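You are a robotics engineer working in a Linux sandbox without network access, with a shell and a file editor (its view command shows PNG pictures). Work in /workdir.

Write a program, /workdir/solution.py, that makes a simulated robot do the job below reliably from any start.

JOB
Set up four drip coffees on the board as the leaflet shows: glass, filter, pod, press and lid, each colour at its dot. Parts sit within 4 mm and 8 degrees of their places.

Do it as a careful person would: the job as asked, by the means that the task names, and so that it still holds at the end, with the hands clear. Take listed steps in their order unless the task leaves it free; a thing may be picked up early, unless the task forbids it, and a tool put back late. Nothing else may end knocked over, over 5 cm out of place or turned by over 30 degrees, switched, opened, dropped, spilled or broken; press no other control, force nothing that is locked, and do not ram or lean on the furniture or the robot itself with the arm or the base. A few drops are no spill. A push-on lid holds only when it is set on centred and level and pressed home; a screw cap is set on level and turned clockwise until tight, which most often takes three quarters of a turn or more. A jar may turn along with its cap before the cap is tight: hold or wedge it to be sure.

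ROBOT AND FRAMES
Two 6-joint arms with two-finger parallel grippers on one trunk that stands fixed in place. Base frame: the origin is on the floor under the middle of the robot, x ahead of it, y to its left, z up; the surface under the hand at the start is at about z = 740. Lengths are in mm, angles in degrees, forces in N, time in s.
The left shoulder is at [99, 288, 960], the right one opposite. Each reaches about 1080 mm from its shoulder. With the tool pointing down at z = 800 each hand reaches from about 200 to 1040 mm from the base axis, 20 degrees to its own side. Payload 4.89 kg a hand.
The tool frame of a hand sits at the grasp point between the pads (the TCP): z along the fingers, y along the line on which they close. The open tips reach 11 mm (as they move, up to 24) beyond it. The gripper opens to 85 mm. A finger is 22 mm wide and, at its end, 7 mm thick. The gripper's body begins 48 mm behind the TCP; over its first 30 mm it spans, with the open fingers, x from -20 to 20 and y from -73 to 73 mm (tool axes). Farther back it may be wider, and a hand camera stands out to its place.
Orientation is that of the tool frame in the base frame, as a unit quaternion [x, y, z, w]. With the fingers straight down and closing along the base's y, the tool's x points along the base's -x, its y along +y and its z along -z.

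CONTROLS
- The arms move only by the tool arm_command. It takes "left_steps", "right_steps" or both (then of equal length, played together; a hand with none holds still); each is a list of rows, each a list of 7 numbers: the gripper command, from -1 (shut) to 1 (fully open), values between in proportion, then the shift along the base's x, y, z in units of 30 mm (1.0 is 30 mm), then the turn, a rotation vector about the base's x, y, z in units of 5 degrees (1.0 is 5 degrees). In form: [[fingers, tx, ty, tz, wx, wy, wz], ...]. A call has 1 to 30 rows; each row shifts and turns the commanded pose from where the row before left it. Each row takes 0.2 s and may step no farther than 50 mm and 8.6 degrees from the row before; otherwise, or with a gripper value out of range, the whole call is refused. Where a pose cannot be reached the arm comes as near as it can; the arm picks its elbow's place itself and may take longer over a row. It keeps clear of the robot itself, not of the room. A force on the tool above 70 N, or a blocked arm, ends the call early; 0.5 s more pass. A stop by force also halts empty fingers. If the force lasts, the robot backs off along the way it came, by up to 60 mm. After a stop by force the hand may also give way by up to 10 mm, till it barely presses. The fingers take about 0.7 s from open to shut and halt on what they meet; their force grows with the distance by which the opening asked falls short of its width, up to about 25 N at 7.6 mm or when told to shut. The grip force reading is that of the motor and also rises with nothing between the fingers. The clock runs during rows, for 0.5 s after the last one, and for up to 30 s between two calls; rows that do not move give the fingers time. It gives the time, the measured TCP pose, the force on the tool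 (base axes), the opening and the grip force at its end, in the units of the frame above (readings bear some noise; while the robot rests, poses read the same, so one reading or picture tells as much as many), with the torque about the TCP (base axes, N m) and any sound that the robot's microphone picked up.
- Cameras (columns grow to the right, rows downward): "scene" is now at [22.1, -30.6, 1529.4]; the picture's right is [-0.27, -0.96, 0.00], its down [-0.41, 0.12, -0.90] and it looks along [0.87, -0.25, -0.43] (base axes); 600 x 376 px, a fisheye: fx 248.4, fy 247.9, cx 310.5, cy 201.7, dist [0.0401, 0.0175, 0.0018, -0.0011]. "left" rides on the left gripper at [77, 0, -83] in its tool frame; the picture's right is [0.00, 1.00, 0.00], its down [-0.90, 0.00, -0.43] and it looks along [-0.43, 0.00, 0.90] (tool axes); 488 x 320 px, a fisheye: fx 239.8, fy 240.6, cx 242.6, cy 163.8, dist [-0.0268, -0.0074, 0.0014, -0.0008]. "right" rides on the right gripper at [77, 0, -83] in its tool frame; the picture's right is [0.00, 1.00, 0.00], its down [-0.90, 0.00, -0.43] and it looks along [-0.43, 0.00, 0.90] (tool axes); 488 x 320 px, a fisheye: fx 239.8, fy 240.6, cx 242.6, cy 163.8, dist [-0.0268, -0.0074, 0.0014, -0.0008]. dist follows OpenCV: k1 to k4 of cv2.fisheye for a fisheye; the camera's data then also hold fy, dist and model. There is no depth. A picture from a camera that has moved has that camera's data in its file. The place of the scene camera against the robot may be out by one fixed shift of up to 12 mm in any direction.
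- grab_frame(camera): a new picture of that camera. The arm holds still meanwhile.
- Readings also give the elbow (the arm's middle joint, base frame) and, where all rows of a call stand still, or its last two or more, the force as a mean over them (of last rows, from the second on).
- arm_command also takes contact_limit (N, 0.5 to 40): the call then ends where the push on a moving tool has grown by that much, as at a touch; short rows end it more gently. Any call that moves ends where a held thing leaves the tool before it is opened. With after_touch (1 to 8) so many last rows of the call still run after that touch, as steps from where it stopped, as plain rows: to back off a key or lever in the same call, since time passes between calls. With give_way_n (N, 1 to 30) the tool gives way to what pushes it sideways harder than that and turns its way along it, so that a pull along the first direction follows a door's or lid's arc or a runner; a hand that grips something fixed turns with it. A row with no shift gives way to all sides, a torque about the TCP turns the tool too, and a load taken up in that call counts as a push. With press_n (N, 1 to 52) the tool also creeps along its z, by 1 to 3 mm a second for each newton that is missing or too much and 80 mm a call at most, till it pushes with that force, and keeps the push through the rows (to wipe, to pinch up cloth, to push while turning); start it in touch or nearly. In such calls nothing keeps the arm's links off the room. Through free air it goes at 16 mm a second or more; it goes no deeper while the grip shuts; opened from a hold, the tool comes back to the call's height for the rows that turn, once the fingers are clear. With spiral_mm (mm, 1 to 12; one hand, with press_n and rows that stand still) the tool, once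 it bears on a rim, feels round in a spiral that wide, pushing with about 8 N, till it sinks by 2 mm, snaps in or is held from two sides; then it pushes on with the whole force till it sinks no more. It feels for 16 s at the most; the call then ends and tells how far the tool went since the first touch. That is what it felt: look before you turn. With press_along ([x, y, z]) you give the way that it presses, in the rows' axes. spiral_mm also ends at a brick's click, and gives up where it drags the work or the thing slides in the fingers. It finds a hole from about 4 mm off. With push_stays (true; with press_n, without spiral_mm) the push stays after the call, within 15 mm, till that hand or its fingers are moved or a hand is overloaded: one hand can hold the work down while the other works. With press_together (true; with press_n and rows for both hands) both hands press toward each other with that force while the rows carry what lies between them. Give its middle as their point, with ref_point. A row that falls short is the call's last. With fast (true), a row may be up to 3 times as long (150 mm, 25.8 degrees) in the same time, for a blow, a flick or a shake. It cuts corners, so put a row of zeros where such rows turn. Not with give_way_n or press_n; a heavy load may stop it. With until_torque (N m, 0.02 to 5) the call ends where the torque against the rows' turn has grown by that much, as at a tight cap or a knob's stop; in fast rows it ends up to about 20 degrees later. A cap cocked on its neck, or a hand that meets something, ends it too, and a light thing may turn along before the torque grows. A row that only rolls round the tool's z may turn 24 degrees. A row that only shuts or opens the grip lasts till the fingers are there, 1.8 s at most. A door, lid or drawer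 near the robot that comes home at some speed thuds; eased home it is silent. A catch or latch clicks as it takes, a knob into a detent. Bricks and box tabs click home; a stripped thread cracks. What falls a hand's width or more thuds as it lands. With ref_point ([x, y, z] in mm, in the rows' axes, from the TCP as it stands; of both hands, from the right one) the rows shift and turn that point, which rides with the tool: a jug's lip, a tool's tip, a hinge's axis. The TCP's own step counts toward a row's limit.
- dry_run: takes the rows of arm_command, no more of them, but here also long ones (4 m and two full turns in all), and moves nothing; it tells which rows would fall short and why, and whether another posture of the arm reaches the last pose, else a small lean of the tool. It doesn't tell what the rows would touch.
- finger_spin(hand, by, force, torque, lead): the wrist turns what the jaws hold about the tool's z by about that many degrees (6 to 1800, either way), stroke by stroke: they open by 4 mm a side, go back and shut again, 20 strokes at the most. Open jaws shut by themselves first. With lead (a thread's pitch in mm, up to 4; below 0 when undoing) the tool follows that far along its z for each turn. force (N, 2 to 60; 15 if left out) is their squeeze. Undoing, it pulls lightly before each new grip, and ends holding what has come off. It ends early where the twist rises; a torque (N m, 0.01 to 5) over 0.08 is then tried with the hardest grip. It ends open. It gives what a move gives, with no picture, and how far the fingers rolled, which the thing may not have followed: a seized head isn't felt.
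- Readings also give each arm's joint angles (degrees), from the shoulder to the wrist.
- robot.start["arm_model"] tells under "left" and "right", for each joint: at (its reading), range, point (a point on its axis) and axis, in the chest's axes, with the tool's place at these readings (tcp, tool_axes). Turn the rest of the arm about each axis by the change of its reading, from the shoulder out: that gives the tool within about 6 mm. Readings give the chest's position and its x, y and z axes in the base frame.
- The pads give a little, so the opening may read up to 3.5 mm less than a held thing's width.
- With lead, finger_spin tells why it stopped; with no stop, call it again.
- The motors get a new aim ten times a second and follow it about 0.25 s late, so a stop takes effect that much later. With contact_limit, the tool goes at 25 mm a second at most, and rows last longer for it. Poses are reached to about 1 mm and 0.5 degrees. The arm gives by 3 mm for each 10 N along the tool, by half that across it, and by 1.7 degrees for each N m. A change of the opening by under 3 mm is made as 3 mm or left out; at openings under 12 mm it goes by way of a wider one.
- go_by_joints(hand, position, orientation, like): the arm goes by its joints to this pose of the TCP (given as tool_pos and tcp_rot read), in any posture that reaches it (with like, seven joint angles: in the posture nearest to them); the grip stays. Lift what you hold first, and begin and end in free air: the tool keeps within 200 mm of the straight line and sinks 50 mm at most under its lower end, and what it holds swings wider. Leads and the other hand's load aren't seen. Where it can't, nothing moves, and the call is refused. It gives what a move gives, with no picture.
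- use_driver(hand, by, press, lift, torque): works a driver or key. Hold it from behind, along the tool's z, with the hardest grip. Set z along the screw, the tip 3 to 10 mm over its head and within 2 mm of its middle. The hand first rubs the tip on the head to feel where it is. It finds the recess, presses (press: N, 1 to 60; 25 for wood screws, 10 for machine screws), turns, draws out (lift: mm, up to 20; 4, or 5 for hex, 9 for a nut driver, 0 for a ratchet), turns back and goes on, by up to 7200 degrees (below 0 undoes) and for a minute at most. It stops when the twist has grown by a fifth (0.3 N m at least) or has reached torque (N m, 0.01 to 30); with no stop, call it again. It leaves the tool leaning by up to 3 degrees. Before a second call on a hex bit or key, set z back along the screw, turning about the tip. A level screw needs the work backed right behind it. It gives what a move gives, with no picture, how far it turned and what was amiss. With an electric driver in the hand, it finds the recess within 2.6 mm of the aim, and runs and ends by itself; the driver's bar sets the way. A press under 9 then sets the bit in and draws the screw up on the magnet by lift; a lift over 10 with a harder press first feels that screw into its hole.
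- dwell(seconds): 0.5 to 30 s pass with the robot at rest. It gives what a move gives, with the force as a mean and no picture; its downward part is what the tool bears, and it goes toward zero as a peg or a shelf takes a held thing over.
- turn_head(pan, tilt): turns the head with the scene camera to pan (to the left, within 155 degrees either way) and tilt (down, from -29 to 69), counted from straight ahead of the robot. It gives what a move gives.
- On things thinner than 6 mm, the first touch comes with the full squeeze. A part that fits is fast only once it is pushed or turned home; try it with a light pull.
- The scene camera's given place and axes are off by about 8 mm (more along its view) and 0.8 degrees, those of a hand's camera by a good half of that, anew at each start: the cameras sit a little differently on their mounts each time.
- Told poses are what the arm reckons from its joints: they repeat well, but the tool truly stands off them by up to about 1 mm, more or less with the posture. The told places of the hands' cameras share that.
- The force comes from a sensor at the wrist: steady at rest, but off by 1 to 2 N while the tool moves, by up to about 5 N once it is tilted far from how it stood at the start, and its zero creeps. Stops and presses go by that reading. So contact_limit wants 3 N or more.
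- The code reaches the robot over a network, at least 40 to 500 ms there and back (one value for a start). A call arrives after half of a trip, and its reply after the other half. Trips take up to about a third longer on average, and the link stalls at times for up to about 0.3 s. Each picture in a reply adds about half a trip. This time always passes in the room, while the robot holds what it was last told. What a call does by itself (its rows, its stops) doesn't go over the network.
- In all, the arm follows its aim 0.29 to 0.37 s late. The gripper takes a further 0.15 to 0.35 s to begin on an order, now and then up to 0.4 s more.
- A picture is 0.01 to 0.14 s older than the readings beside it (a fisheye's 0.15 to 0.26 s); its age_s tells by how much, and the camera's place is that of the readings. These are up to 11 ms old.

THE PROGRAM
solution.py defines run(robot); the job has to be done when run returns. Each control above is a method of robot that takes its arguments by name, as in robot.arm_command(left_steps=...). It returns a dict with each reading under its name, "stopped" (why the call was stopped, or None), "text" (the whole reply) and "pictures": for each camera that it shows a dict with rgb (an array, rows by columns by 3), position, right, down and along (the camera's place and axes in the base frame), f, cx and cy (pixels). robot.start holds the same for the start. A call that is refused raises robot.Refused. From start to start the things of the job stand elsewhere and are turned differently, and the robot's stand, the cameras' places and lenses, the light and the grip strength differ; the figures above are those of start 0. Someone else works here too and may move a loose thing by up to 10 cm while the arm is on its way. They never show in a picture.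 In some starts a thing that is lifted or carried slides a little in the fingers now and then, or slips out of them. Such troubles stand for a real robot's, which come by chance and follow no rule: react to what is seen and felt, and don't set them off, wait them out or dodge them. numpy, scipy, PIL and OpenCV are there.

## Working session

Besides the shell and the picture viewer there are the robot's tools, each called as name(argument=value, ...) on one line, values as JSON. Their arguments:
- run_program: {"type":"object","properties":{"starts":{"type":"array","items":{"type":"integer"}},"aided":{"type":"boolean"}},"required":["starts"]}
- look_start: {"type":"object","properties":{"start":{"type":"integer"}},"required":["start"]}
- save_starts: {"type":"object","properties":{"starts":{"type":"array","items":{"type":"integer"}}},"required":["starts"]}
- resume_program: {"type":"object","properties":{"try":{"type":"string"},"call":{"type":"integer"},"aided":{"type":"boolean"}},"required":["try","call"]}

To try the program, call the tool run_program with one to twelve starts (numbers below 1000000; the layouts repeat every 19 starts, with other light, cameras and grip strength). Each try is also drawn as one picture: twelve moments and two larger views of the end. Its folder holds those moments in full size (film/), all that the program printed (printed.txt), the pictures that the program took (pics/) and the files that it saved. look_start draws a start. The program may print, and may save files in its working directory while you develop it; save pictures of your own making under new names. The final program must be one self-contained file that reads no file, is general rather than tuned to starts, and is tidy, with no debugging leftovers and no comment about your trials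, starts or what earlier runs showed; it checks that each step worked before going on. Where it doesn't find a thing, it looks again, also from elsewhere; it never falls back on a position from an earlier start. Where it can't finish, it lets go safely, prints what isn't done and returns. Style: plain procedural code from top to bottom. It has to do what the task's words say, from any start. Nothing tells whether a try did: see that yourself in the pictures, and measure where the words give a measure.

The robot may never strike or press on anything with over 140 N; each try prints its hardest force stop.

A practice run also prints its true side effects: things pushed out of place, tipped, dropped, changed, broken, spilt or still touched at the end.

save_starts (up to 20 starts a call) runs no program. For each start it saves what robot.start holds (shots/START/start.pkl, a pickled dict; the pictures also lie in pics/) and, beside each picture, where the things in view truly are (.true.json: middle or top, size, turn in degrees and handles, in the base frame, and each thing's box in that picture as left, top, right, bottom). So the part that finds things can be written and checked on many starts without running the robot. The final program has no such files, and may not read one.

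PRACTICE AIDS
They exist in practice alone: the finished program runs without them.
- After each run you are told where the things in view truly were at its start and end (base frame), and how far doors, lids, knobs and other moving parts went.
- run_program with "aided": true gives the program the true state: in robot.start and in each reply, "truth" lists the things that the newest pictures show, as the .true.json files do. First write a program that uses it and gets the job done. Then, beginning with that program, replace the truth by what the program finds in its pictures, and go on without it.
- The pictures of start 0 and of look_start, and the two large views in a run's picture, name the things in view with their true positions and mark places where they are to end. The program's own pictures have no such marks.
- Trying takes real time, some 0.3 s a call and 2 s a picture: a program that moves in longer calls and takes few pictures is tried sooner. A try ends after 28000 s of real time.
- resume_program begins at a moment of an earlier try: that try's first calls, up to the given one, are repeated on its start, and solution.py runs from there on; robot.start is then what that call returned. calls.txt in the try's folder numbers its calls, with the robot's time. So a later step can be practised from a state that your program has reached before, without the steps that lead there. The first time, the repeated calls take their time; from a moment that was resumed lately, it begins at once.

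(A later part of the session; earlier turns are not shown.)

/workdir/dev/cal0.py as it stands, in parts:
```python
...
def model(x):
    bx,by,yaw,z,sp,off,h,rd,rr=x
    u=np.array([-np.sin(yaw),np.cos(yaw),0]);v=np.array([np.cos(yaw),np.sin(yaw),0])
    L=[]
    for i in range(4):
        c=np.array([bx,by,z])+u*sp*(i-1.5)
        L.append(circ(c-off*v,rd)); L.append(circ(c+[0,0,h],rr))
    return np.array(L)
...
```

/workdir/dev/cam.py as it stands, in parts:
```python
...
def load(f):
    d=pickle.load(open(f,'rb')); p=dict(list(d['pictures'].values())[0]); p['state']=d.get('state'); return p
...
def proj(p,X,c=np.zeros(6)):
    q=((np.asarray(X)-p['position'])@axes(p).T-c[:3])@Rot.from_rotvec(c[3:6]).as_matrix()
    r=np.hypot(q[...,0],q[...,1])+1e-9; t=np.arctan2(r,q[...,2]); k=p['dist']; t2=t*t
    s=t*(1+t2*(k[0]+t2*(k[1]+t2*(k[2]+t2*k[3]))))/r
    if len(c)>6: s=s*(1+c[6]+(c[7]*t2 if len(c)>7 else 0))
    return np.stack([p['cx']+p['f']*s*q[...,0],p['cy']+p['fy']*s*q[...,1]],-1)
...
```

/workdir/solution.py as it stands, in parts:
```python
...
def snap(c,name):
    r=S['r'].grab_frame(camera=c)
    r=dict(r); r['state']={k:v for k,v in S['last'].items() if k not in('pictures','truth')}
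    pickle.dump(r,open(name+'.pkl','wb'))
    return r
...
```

View /workdir/view/a.png

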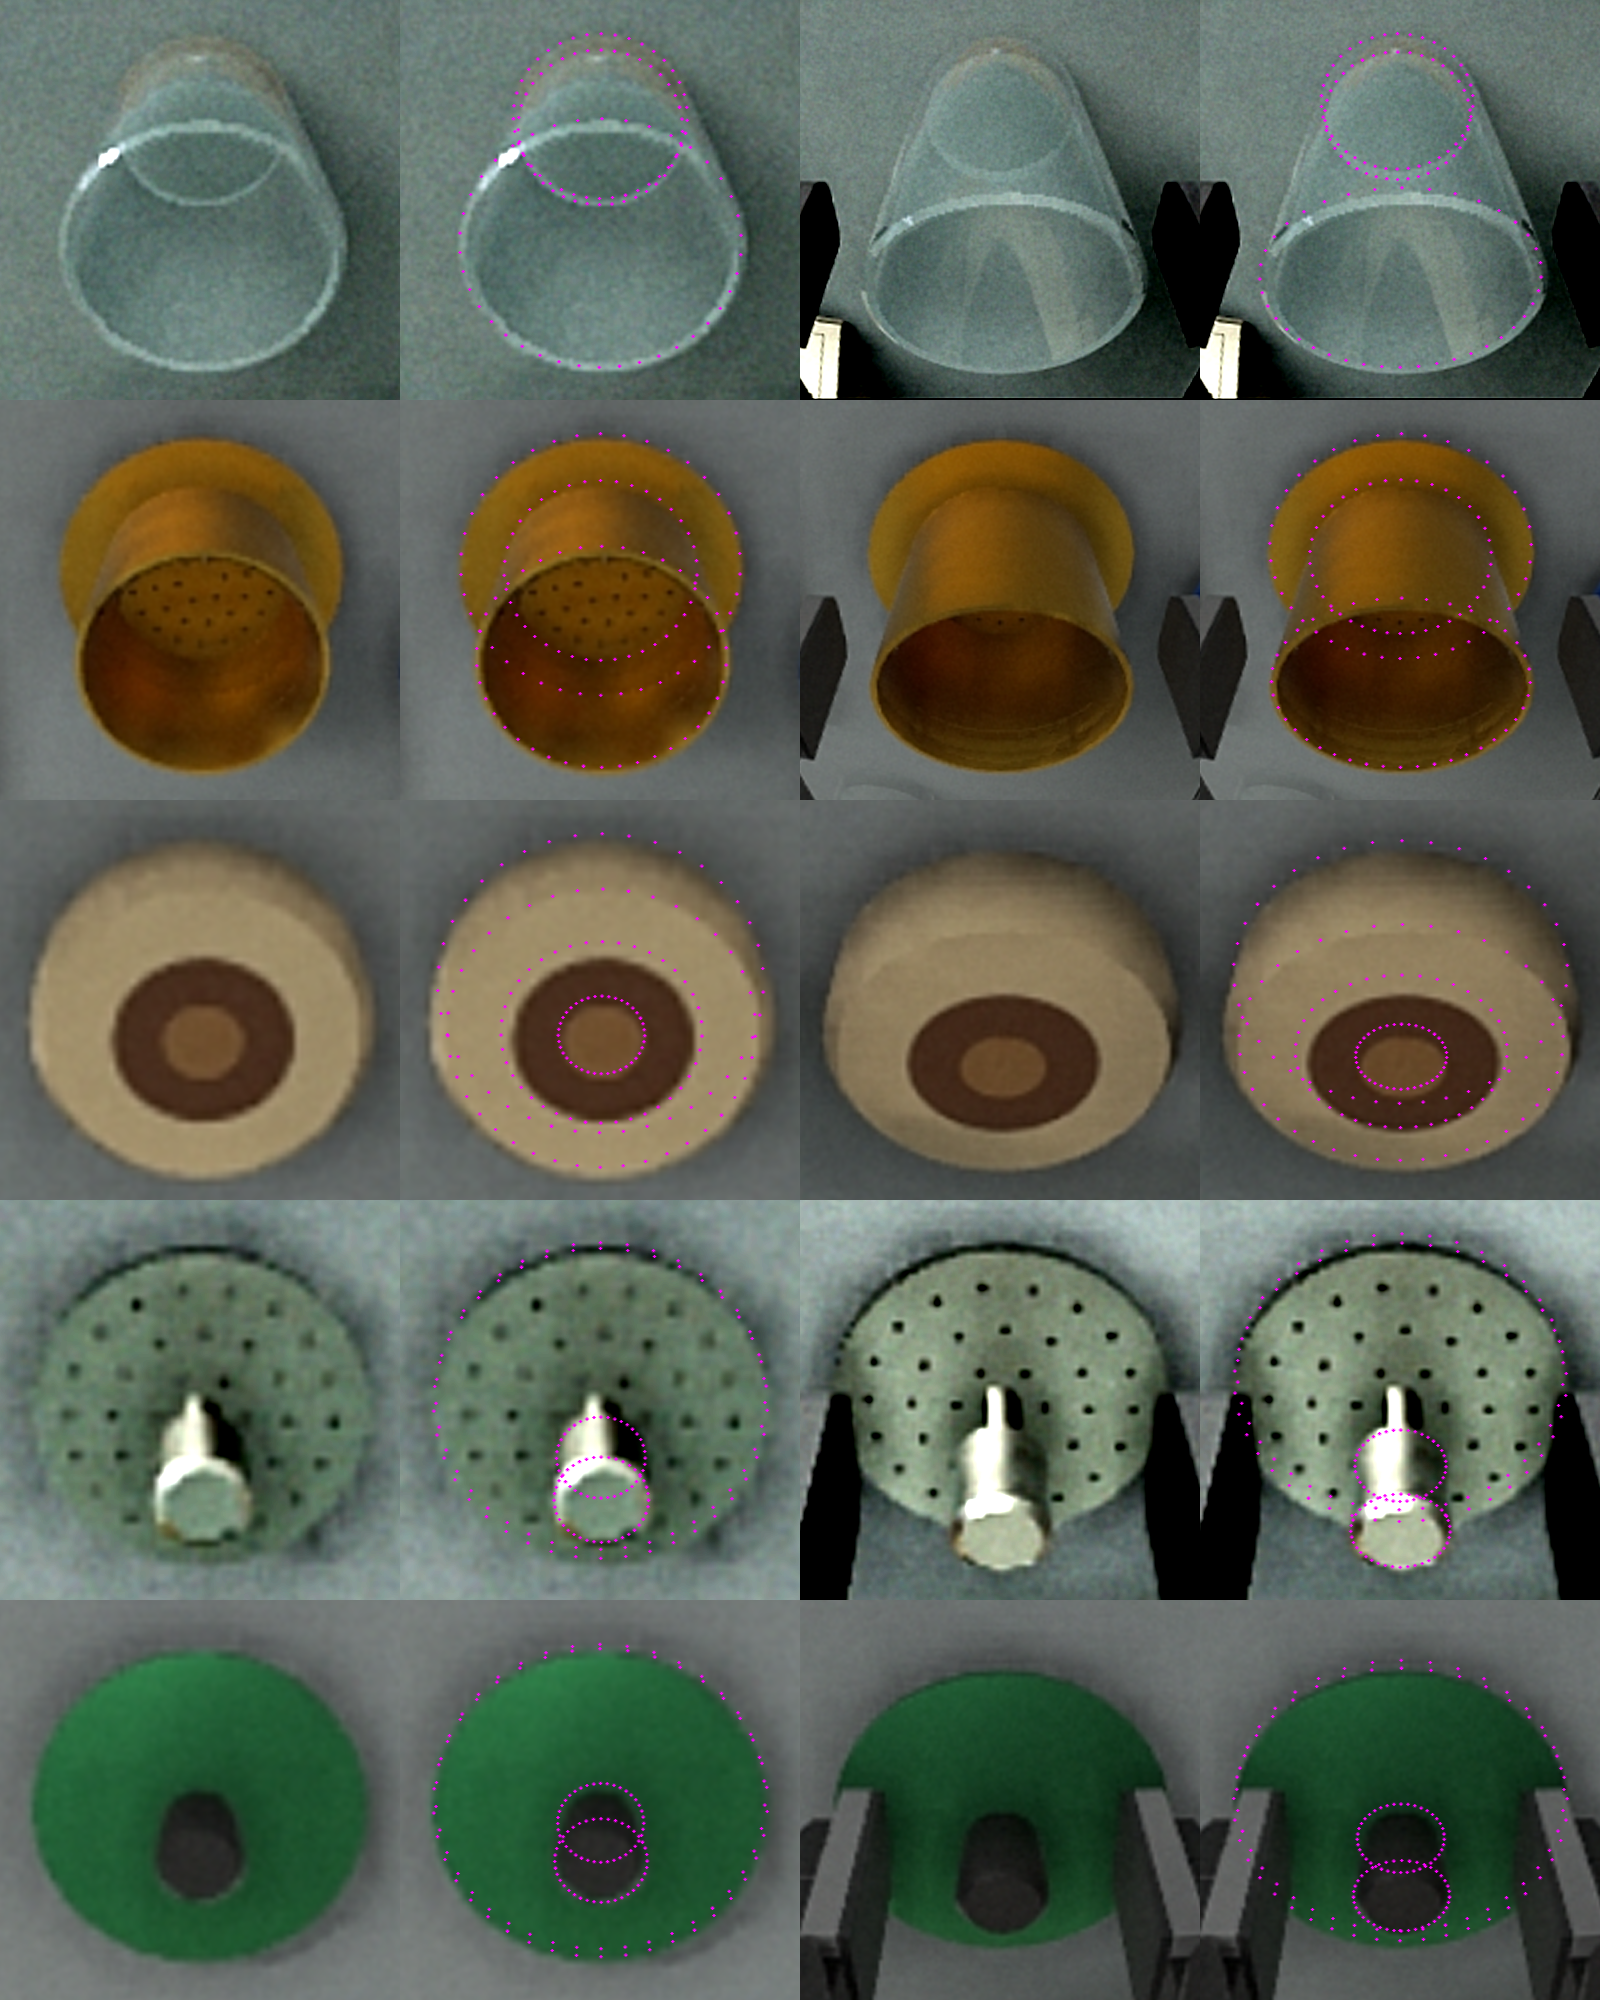

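```bash
cd /workdir; mkdir -p src; cat > src/a_head.py <<'E'
"""Set up four drip coffees: glasses, filters, pods, presses and lids, in the leaflet's order.

Lengths are in mm and angles in degrees, in the robot's base frame, unless noted.
"""
import itertools

import cv2
import numpy as np
from scipy.ndimage import gaussian_filter1d, maximum_filter
from scipy.optimize import least_squares
from scipy.spatial.transform import Rotation

HANDS = {"left": 1, "right": -1}
UP = np.array([0.0, 0.0, 1.0])
TABLE_Z = 740.0
CAMERA_AT = np.array([77.0, 0.0, -83.0])
CAMERA_ALONG = np.array([-0.43, 0.0, 0.90])

BOARD_TOP, BOARD_HALF = 18.5, (62.0, 208.0)
RING_PITCH, RING_RADIUS, RING_TOP = 98.0, 32.45, 30.0
DOT_AHEAD, DOT_RADIUS = 52.1, 10.4

arms = {}
world = {}
E
cat > src/b_motion.py <<'E'


# ---------------------------------------------------------------- moving the arms

def tool_axes(yaw, lean=0.0):
    """Fingers down and jaws level; the camera trails the heading yaw, the tips lean towards it."""
    return Rotation.from_euler("ZY", [yaw, 180.0 - lean], degrees=True).as_matrix()


def tip_reach(opening):
    """How far the fingertips stand beyond the TCP at this opening."""
    return np.sqrt(57.15 ** 2 - (opening / 2 - 5.0) ** 2) - 32.0


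def note(reply):
    """Keep the readings of a reply."""
    for hand in HANDS:
        arm = arms[hand]
        arm["at"] = np.array(reply[hand + "_tool_pos"], float)
        arm["axes"] = Rotation.from_quat(reply[hand + "_tcp_rot"]).as_matrix()
        arm["opening"] = float(reply[hand + "_opening"])


def rows_to(hand, point, axes, step):
    arm = arms[hand]
    shift = np.asarray(point, float) - arm["aim"]
    turn = Rotation.from_matrix(axes @ arm["aim_axes"].T).as_rotvec(degrees=True)
    count = int(max(1, np.ceil(np.linalg.norm(shift) / step), np.ceil(np.linalg.norm(turn) / 8.0)))
    return [[arm["asked"] / 42.5 - 1.0, *(shift / count / 30.0), *(turn / count / 5.0)]] * count


def move(robot, goals, step=45.0, rest=0, **options):
    """Go straight to goals, {hand: (point, axes)}; returns why it was stopped, or None."""
    rows = {hand: rows_to(hand, *goal, step) for hand, goal in goals.items()}
    length = max(len(r) for r in rows.values()) + rest
    for r in rows.values():
        r += [[r[0][0]] + [0.0] * 6] * (length - len(r))
    for first in range(0, length, 30):
        steps = {hand + "_steps": np.array(r[first:first + 30]).tolist() for hand, r in rows.items()}
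        reply = robot.arm_command(**steps, **options)
        note(reply)
        if reply["stopped"]:
            break
    for hand, (point, axes) in goals.items():
        arm = arms[hand]
        short = np.linalg.norm(arm["at"] - point) > 5.0 or np.trace(axes.T @ arm["axes"]) < 2.997
        if reply["stopped"] or short:
            point, axes = arm["at"], arm["axes"]
        arm["aim"], arm["aim_axes"] = np.array(point, float), axes
    return reply["stopped"]


def park_pose(hand):
    return np.array([430.0, 470.0 * HANDS[hand], world["table"] + 300.0]), tool_axes(0.0)


def camera_pose(place, yaw, lean):
    """The tool pose that puts the hand's camera at place."""
    axes = tool_axes(yaw, lean)
    return np.asarray(place, float) - axes @ CAMERA_AT, axes
E
cat > src/c_pictures.py <<'E'


# ---------------------------------------------------------------- pictures

def project(view, points):
    """Pixel (column, row) of points, by the fisheye model."""
    q = (np.asarray(points) - view["origin"]) @ view["frame"].T
    radius = np.hypot(q[..., 0], q[..., 1]) + 1e-6
    angle = np.minimum(np.arctan2(radius, q[..., 2]), 1.5)
    k, a2 = view["dist"], angle * angle
    scale = angle * (1 + a2 * (k[0] + a2 * (k[1] + a2 * (k[2] + a2 * k[3])))) / radius
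    return np.stack([view["cx"] + view["f"] * scale * q[..., 0], view["cy"] + view["fy"] * scale * q[..., 1]], -1)


def sample(image, pixels, smooth=cv2.INTER_LINEAR):
    grid = pixels.reshape(-1, pixels.shape[-2], 2).astype(np.float32)
    return cv2.remap(image, grid, None, smooth).reshape(pixels.shape[:-1] + image.shape[2:])


def mounted(view, mount):
    """The view with its camera shifted and turned by the mount's error (mm, radians)."""
    told = np.array([view["right"], view["down"], view["along"]], float)
    frame = Rotation.from_rotvec(mount[3:]).as_matrix().T @ Rotation.from_matrix(told).as_matrix()
    return dict(view, origin=view["position"] + mount[:3] @ told, frame=frame)


def finger_blocks(opening):
    """Corners of convex blocks that enclose the two fingers, in the tool's frame."""
    face, tip = opening / 2, tip_reach(opening)
    pad = [(11.5, face, tip), (11.5, face + 7, tip), (11.5, face, tip - 39), (11.5, face + 8, tip - 39)]
    back = [(8, face + 7, tip - 4), (8, face + 15, tip - 22), (8, face + 16, tip - 39), (8, face + 7, tip - 39)]
    link = [(19, face + 1, tip - 39), (19, face + 33, tip - 42), (20, 55, -75), (20, 5, -80)]
    return [np.array([(sx * x, sy * y, z) for x, y, z in block for sx in (-1, 1)], float)
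            for block in (pad, back, link) for sy in (-1, 1)]


def without(view, blocks, margin=2):
    """The view with the pixels behind these convex blocks marked as not clear."""
    hidden = np.zeros(view["clear"].shape, np.uint8)
    for corners in blocks:
        hull = cv2.convexHull(np.round(project(view, corners)).astype(np.int32))
        cv2.fillConvexPoly(hidden, hull, 1)
    hidden = cv2.dilate(hidden, np.ones((2 * margin + 1, 2 * margin + 1), np.uint8))
    return dict(view, clear=view["clear"] * (hidden == 0))


def prepared(view):
    """The view with its camera's mount corrected, and the fingers and the lens's edge masked."""
    view = mounted(view, arms[view["hand"]]["mount"])
    rows, columns = np.indices(view["rgb"].shape[:2])
    inside = np.hypot(columns - view["cx"], rows - view["cy"]) < 0.97 * view["f"]
    inside[:3], inside[-3:] = False, False
    view["clear"] = inside.astype(np.float32)
    view["log"] = np.log(view["rgb"].astype(np.float32) + 20.0)
    return without(view, [view["tool"] + b @ view["axes"].T for b in finger_blocks(view["opening"])], 4)


def look(robot, hand):
    arm = arms[hand]
    picture = robot.grab_frame(camera=hand)["pictures"][hand]
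    return prepared(dict(picture, hand=hand, tool=arm["at"], axes=arm["axes"], opening=arm["opening"]))


def ground_grid(low, high, cell):
    """Points (x, y) of a grid, with x along its rows and y along its columns."""
    xs, ys = (np.arange(low[i], high[i], cell, dtype=np.float32) for i in (0, 1))
    return np.stack(np.meshgrid(xs, ys, indexing="ij"), -1)


def plane_pixels(view, grid, z):
    return project(view, np.dstack([grid, np.full(grid.shape[:2], z, np.float32)]))


def peaks(score, grid, spacing, least):
    """Local maxima of a score over a grid as (score, point), the best first."""
    size = int(spacing / (grid[1, 0, 0] - grid[0, 0, 0])) * 2 + 1
    found = np.argwhere((score == maximum_filter(score, size)) & (score > least))
    return sorted(((float(score[i, j]), grid[i, j].astype(float)) for i, j in found), key=lambda p: -p[0])


def edge_response(view, pixels, look_for):
    """Along each row of pixel samples, a quarter pixel apart: how strongly the sought edge shows."""
    profile = sample(view["log"], pixels, cv2.INTER_CUBIC)
    if look_for == "step":
        return 3.0 * np.linalg.norm(gaussian_filter1d(profile, 3.2, axis=1, order=1), axis=2)
    weights = {"dark line": (-0.4, -0.4, -0.2), "grey line": (-0.5, 0.0, 1.0), "light line": (0.3, 0.4, 0.3)}
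    line = profile @ np.array(weights[look_for], np.float32)
    return 2.0 * (gaussian_filter1d(line, 3.2, axis=1) - gaussian_filter1d(line, 6.4, axis=1))


def seek_edges(view, points, tangents, look_for, reach):
    """Search across the projected curve; gives the pixels found, their normals and their weights."""
    pixels = project(view, points)
    along = project(view, points + 0.5 * tangents) - project(view, points - 0.5 * tangents)
    normals = np.stack([along[:, 1], -along[:, 0]], 1) / (np.linalg.norm(along, axis=1)[:, None] + 1e-9)
    offsets = np.arange(-reach - 4.0, reach + 4.01, 0.25)
    response = edge_response(view, pixels[:, None] + offsets[None, :, None] * normals[:, None], look_for)
    crest = (response >= np.roll(response, 1, 1)) & (response > np.roll(response, -1, 1)) & (abs(offsets) <= reach)
    liking = np.where(crest, response / (abs(response) + 0.1) * np.exp(-0.5 * (offsets / reach) ** 2), 0.0)
    index, best = np.arange(len(pixels)), np.clip(liking.argmax(1), 1, len(offsets) - 2)
    before, top, after = (response[index, best + i] for i in (-1, 0, 1))
    fine = np.clip(0.5 * (before - after) / np.minimum(before - 2 * top + after, -1e-9), -1, 1)
    found = pixels + (offsets[best] + 0.25 * fine)[:, None] * normals
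    clear = (sample(view["clear"], pixels) > 0.99) & (sample(view["clear"], found) > 0.99)
    strength = np.maximum(top, 0.0) * (liking.max(1) > 0)
    return found, normals, clear * strength / (strength + 0.02)


def fit_curves(curves, start, prior, reaches):
    """Fit parameters so that curves(parameters), a list of (view, points, tangents, look_for), lie on edges.

    Gives the parameters and, for each curve, the share of its clear points that have an edge within a pixel.
    """
    values = np.array(start, float)

    def misses(v):
        return [((project(view, points) - found) * normals).sum(1)
                for (view, points, _, _), (found, normals, _) in zip(curves(v), edges)]

    def residuals(v):
        return np.concatenate([np.concatenate(misses(v)) * weights, prior(v)])

    for reach in reaches:
        edges = [seek_edges(*curve, reach) for curve in curves(values)]
        weights = np.concatenate([e[2] for e in edges])
        for _ in range(3):
            weights = np.concatenate([e[2] for e in edges]) / np.hypot(1.0, np.concatenate(misses(values)) * 4 / reach)
            values = least_squares(residuals, values, x_scale="jac", max_nfev=2).x
    return values, [(abs(m) < 1.0) & (e[2] > 0.3) for m, e in zip(misses(values), edges)]
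E
cat > src/d_board.py <<'E'


# ---------------------------------------------------------------- the board and the cameras' mounts

def board_axes(board):
    """Unit vectors from the dots towards the rings, and along the row of rings."""
    c, s = np.cos(board[2]), np.sin(board[2])
    return np.array([c, s]), np.array([-s, c])


def ring_centres(board):
    return board[:2] + np.outer((np.arange(4) - 1.5) * RING_PITCH, board_axes(board)[1])


def dot_centres(board):
    return ring_centres(board) - DOT_AHEAD * board_axes(board)[0]


def circles(centres, z, radius, count):
    """Points and tangents of level circles."""
    angle = np.arange(count) * 2 * np.pi / count
    out = np.stack([np.cos(angle), np.sin(angle), 0 * angle], 1)
    points = np.concatenate([np.append(centre, z) + radius * out for centre in centres])
    return points, np.tile(np.cross(UP, out), (len(centres), 1))


def board_curves(view, board, table, rings=True):
    curves = [(view, *circles(dot_centres(board), table + BOARD_TOP, DOT_RADIUS, 20), "dark line")]
    if rings:
        curves.append((view, *circles(ring_centres(board), table + RING_TOP, RING_RADIUS, 32), "grey line"))
    return curves


def circle_score(view, grid, z, radius):
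    """For each grid point: how well the edges on the plane z follow a circle around it (-1 to 1)."""
    cell = grid[1, 0, 0] - grid[0, 0, 0]
    pixels = plane_pixels(view, grid, z)
    image = cv2.GaussianBlur(sample(view["log"], pixels), (0, 0), 0.8)
    gx, gy = np.gradient(image, axis=0), np.gradient(image, axis=1)
    scale = (sample(view["clear"], pixels) > 0.99) / ((gx * gx + gy * gy).sum(2) + 0.001)
    half = int(radius / cell) + 4
    dx, dy = np.mgrid[-half:half + 1, -half:half + 1] * cell
    band = np.exp(-0.5 * ((np.hypot(dx, dy) - radius) / 2.0) ** 2)
    angle = 2 * np.arctan2(dy, dx)
    return sum(cv2.filter2D((field * scale).astype(np.float32), -1, band * wave / band.sum(),
                            borderType=cv2.BORDER_CONSTANT)
               for field, wave in (((gx * gx - gy * gy).sum(2), np.cos(angle)), (2 * (gx * gy).sum(2), np.sin(angle))))


def spot_board(view):
    """Rough board pose (x, y, turn in radians) in one view, with its score."""
    cell, low = 2.0, view["origin"][:2] - (200.0, 450.0)
    grid = ground_grid(low, low + (600.0, 900.0), cell)
    dots = circle_score(view, grid, world["table"] + BOARD_TOP, DOT_RADIUS)
    rings = circle_score(view, grid, world["table"] + RING_TOP, RING_RADIUS)
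    best = (0.0, None)
    for (_, dot), turn, index in itertools.product(peaks(dots, grid, 30.0, 0.3)[:10], range(-60, 61), range(4)):
        board = np.array([0.0, 0.0, np.radians(turn)])
        board[:2] = dot - dot_centres(board)[index]
        score = (sample(dots, (dot_centres(board) - low)[:, ::-1] / cell).mean()
                 + sample(rings, (ring_centres(board) - low)[:, ::-1] / cell).mean()) / 2
        if score > best[0]:
            best = (score, board)
    return best


def fit_mount(views, board):
    """Fit one camera's mount error, the board's pose and the table's height to views of the board."""
    for table_weight in (0.0, 30.0):
        def curves(v):
            return [c for view in views for c in board_curves(mounted(view, v[4:]), v[:3], v[3])]

        def prior(v):
            return np.concatenate([[(v[3] - TABLE_Z) * table_weight], v[4:7] / 10.0, v[7:] / 0.02])

        if not table_weight:
            values, hits = fit_curves(curves, [*board, TABLE_Z, 0, 0, 0, 0, 0, 0], prior, (9, 7, 5, 3, 2))
            print('free', values[3])
        elif abs(values[3] - TABLE_Z) < 4.0:
            values, hits = fit_curves(curves, values, prior, (2, 2))
    return values[:3], values[3], values[4:], sum(h.sum() for h in hits[::2]) / 20.0
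E
cat > dev/collect_run.py <<'E'


def survey_views(robot):
    views = []
    for x, y, lean in ((500, 460, -5), (500, 170, -5), (660, 170, 0), (660, 460, 0), (780, 460, 12), (780, 170, 12)):
        move(robot, {hand: camera_pose((x, y * side, world["table"] + 300), 0, lean) for hand, side in HANDS.items()}, rest=1)
        print([(np.round(arms[h]['at'] - arms[h]['aim'], 1)) for h in HANDS])
        views += [look(robot, hand) for hand in HANDS]
    return views


def run(robot):
    import pickle
    world["table"] = TABLE_Z
    for hand in HANDS:
        arms[hand] = {"mount": np.zeros(6), "asked": 85.0}
    note(robot.start)
    for arm in arms.values():
        arm["aim"], arm["aim_axes"] = arm["at"], arm["axes"]
    views = survey_views(robot)
    spots = [spot_board(v) for v in views[2:6]]
    print(spots)
    board = max(spots, key=lambda s: s[0])[1]
    extra = []
    for hand, side in HANDS.items():
        other = "right" if side > 0 else "left"
        move(robot, {other: park_pose(other)})
        for yaw in (-100 * side, 50 * side):
            axes = tool_axes(yaw, 0)
            target = np.append(board[:2] + board_axes(board)[1] * 50 * side - board_axes(board)[0] * 25, world["table"])
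            move(robot, {hand: camera_pose(target - axes @ CAMERA_ALONG * 100 + UP * 190, yaw, 0)}, rest=1)
            print(arms[hand]['at'] - arms[hand]['aim'])
            extra.append(look(robot, hand))
    for hand in HANDS:
        print(hand, fit_mount([v for v in views[2:6] + extra if v['hand'] == hand], board))
    strip = lambda v: {k: x for k, x in v.items() if k not in ('log', 'clear')}
    pickle.dump(dict(views=[strip(v) for v in views], extra=[strip(v) for v in extra], truth=robot.start.get('truth')), open('survey.pkl', 'wb'))
E
cat src/a_head.py src/b_motion.py src/c_pictures.py src/d_board.py dev/collect_run.py > solution.py
cat > dev/t_board.py <<'E'
import sys,pickle,time; sys.path.insert(0,'.')
from solution import *
world['table']=740.
for h in HANDS: arms[h]={'mount':np.zeros(6)}
ims=[]
for s in range(6):
    d=pickle.load(open(f'shots/{s}/start.pkl','rb')); note(d)
    for h in HANDS:
        a=arms[h]; v=prepared(dict(d['pictures'][h],hand=h,tool=a['at'],axes=a['axes'],opening=a['opening']))
        t=time.time(); print(s,h,spot_board(v),time.time()-t)
        if s==0: ims.append(v)
for n in ('glass_held','press_held','pod_above','lid_at'):
    d=pickle.load(open(f'runs/005_start0/{n}.pkl','rb')); note(d['state']); h='left'; a=arms[h]
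    arms[h]['mount']=np.array([-1.08,-1.48,.86,*np.radians([-0.15,0.73,-0.03])])
    ims.append(prepared(dict(d['pictures'][h],hand=h,tool=a['at'],axes=a['axes'],opening=a['opening'])))
o=[]
for v in ims:
    im=(255*(v['rgb'][...,::-1]/255.)**0.6).astype(np.uint8); im[cv2.Canny((v['clear']*255).astype(np.uint8),50,100)>0]=(0,0,255); o.append(im)
cv2.imwrite('view/a.png',np.vstack([np.hstack(o[:3]),np.hstack(o[3:])]))
E
python3 dev/t_board.py
```

```text
0 left (np.float32(0.43685907), array([753.69997559, 139.19999695,   0.        ])) 0.31361842155456543
0 right (np.float32(0.7743828), array([753.30001221,  54.5       ,   0.        ])) 0.28625988960266113
1 left (np.float32(0.6747037), array([799.50002441,   2.69999695,   0.        ])) 0.302837610244751
1 right (np.float32(0.46581984), array([803.6       ,  -2.40002441,   0.        ])) 0.28765320777893066
2 left (np.float32(0.59735906), array([7.00326549e+02, 1.55286883e+02, 1.74532925e-02])) 0.28865957260131836
2 right (np.float32(0.8214606), array([701.69997559,  51.3999939 ,   0.        ])) 0.303173303604126
3 left (np.float32(0.5785369), array([689.6      , -98.8999939,   0.       ])) 0.2939767837524414
3 right (np.float32(0.8455359), array([706.19997559, -98.09997559,   0.        ])) 0.2862515449523926
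4 left (np.float32(0.58980346), array([652.1       ,   7.69999695,   0.        ])) 0.28766703605651855
4 right (np.float32(0.47014898), array([ 6.49247221e+02, -1.12483291e+02,  1.74532925e-02])) 0.29588937759399414
5 left (np.float32(0.5478053), array([651.6       , -91.69999695,   0.        ])) 0.30469512939453125
5 right (np.float32(0.8439485), array([ 647.89998779, -110.09997559,    0.        ])) 0.29410243034362793
```

View /workdir/view/a.png

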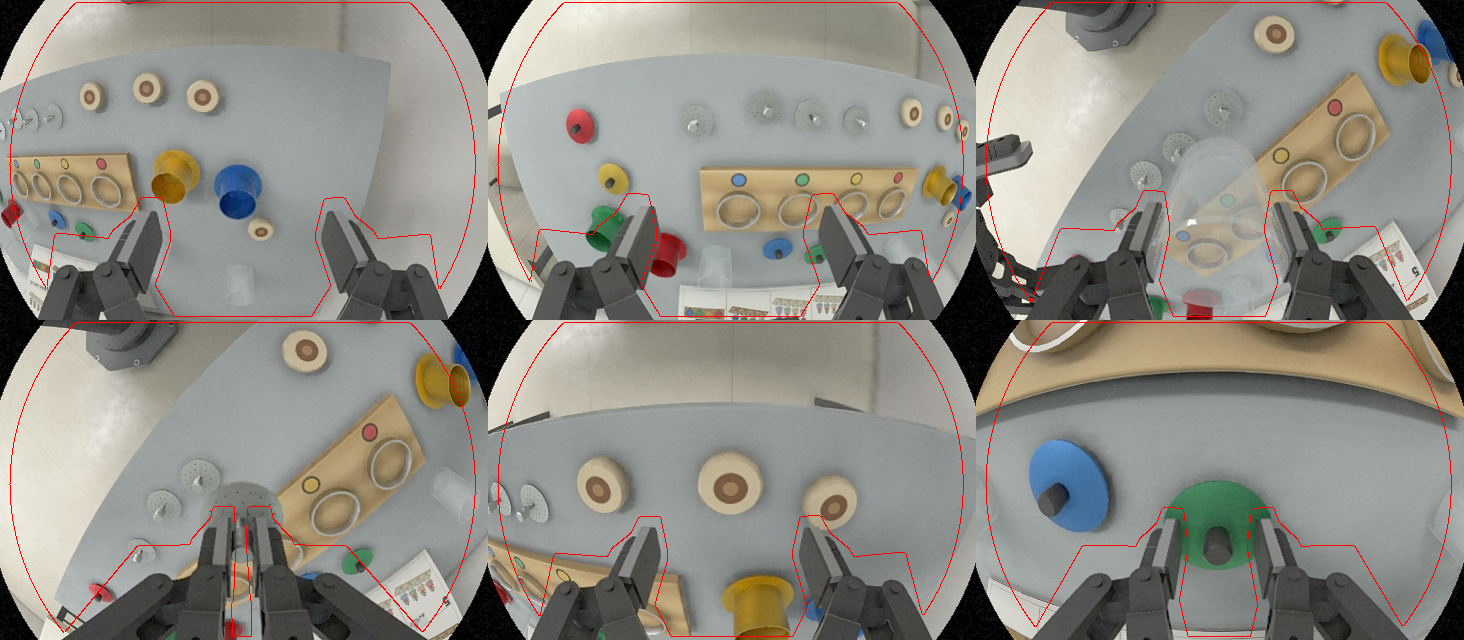

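```bash
cd /workdir; sed -i 's/link = \[(19, face + 1, tip - 39), (19, face + 33, tip - 42), (20, 55, -75), (20, 5, -80)\]/link = [(14, face + 1, tip - 41), (14, face + 30, tip - 45), (16, 55, -75), (16, 5, -80)]/' src/c_pictures.py; cat src/a_head.py src/b_motion.py src/c_pictures.py src/d_board.py dev/collect_run.py > solution.py
```

```text
(no output)
```

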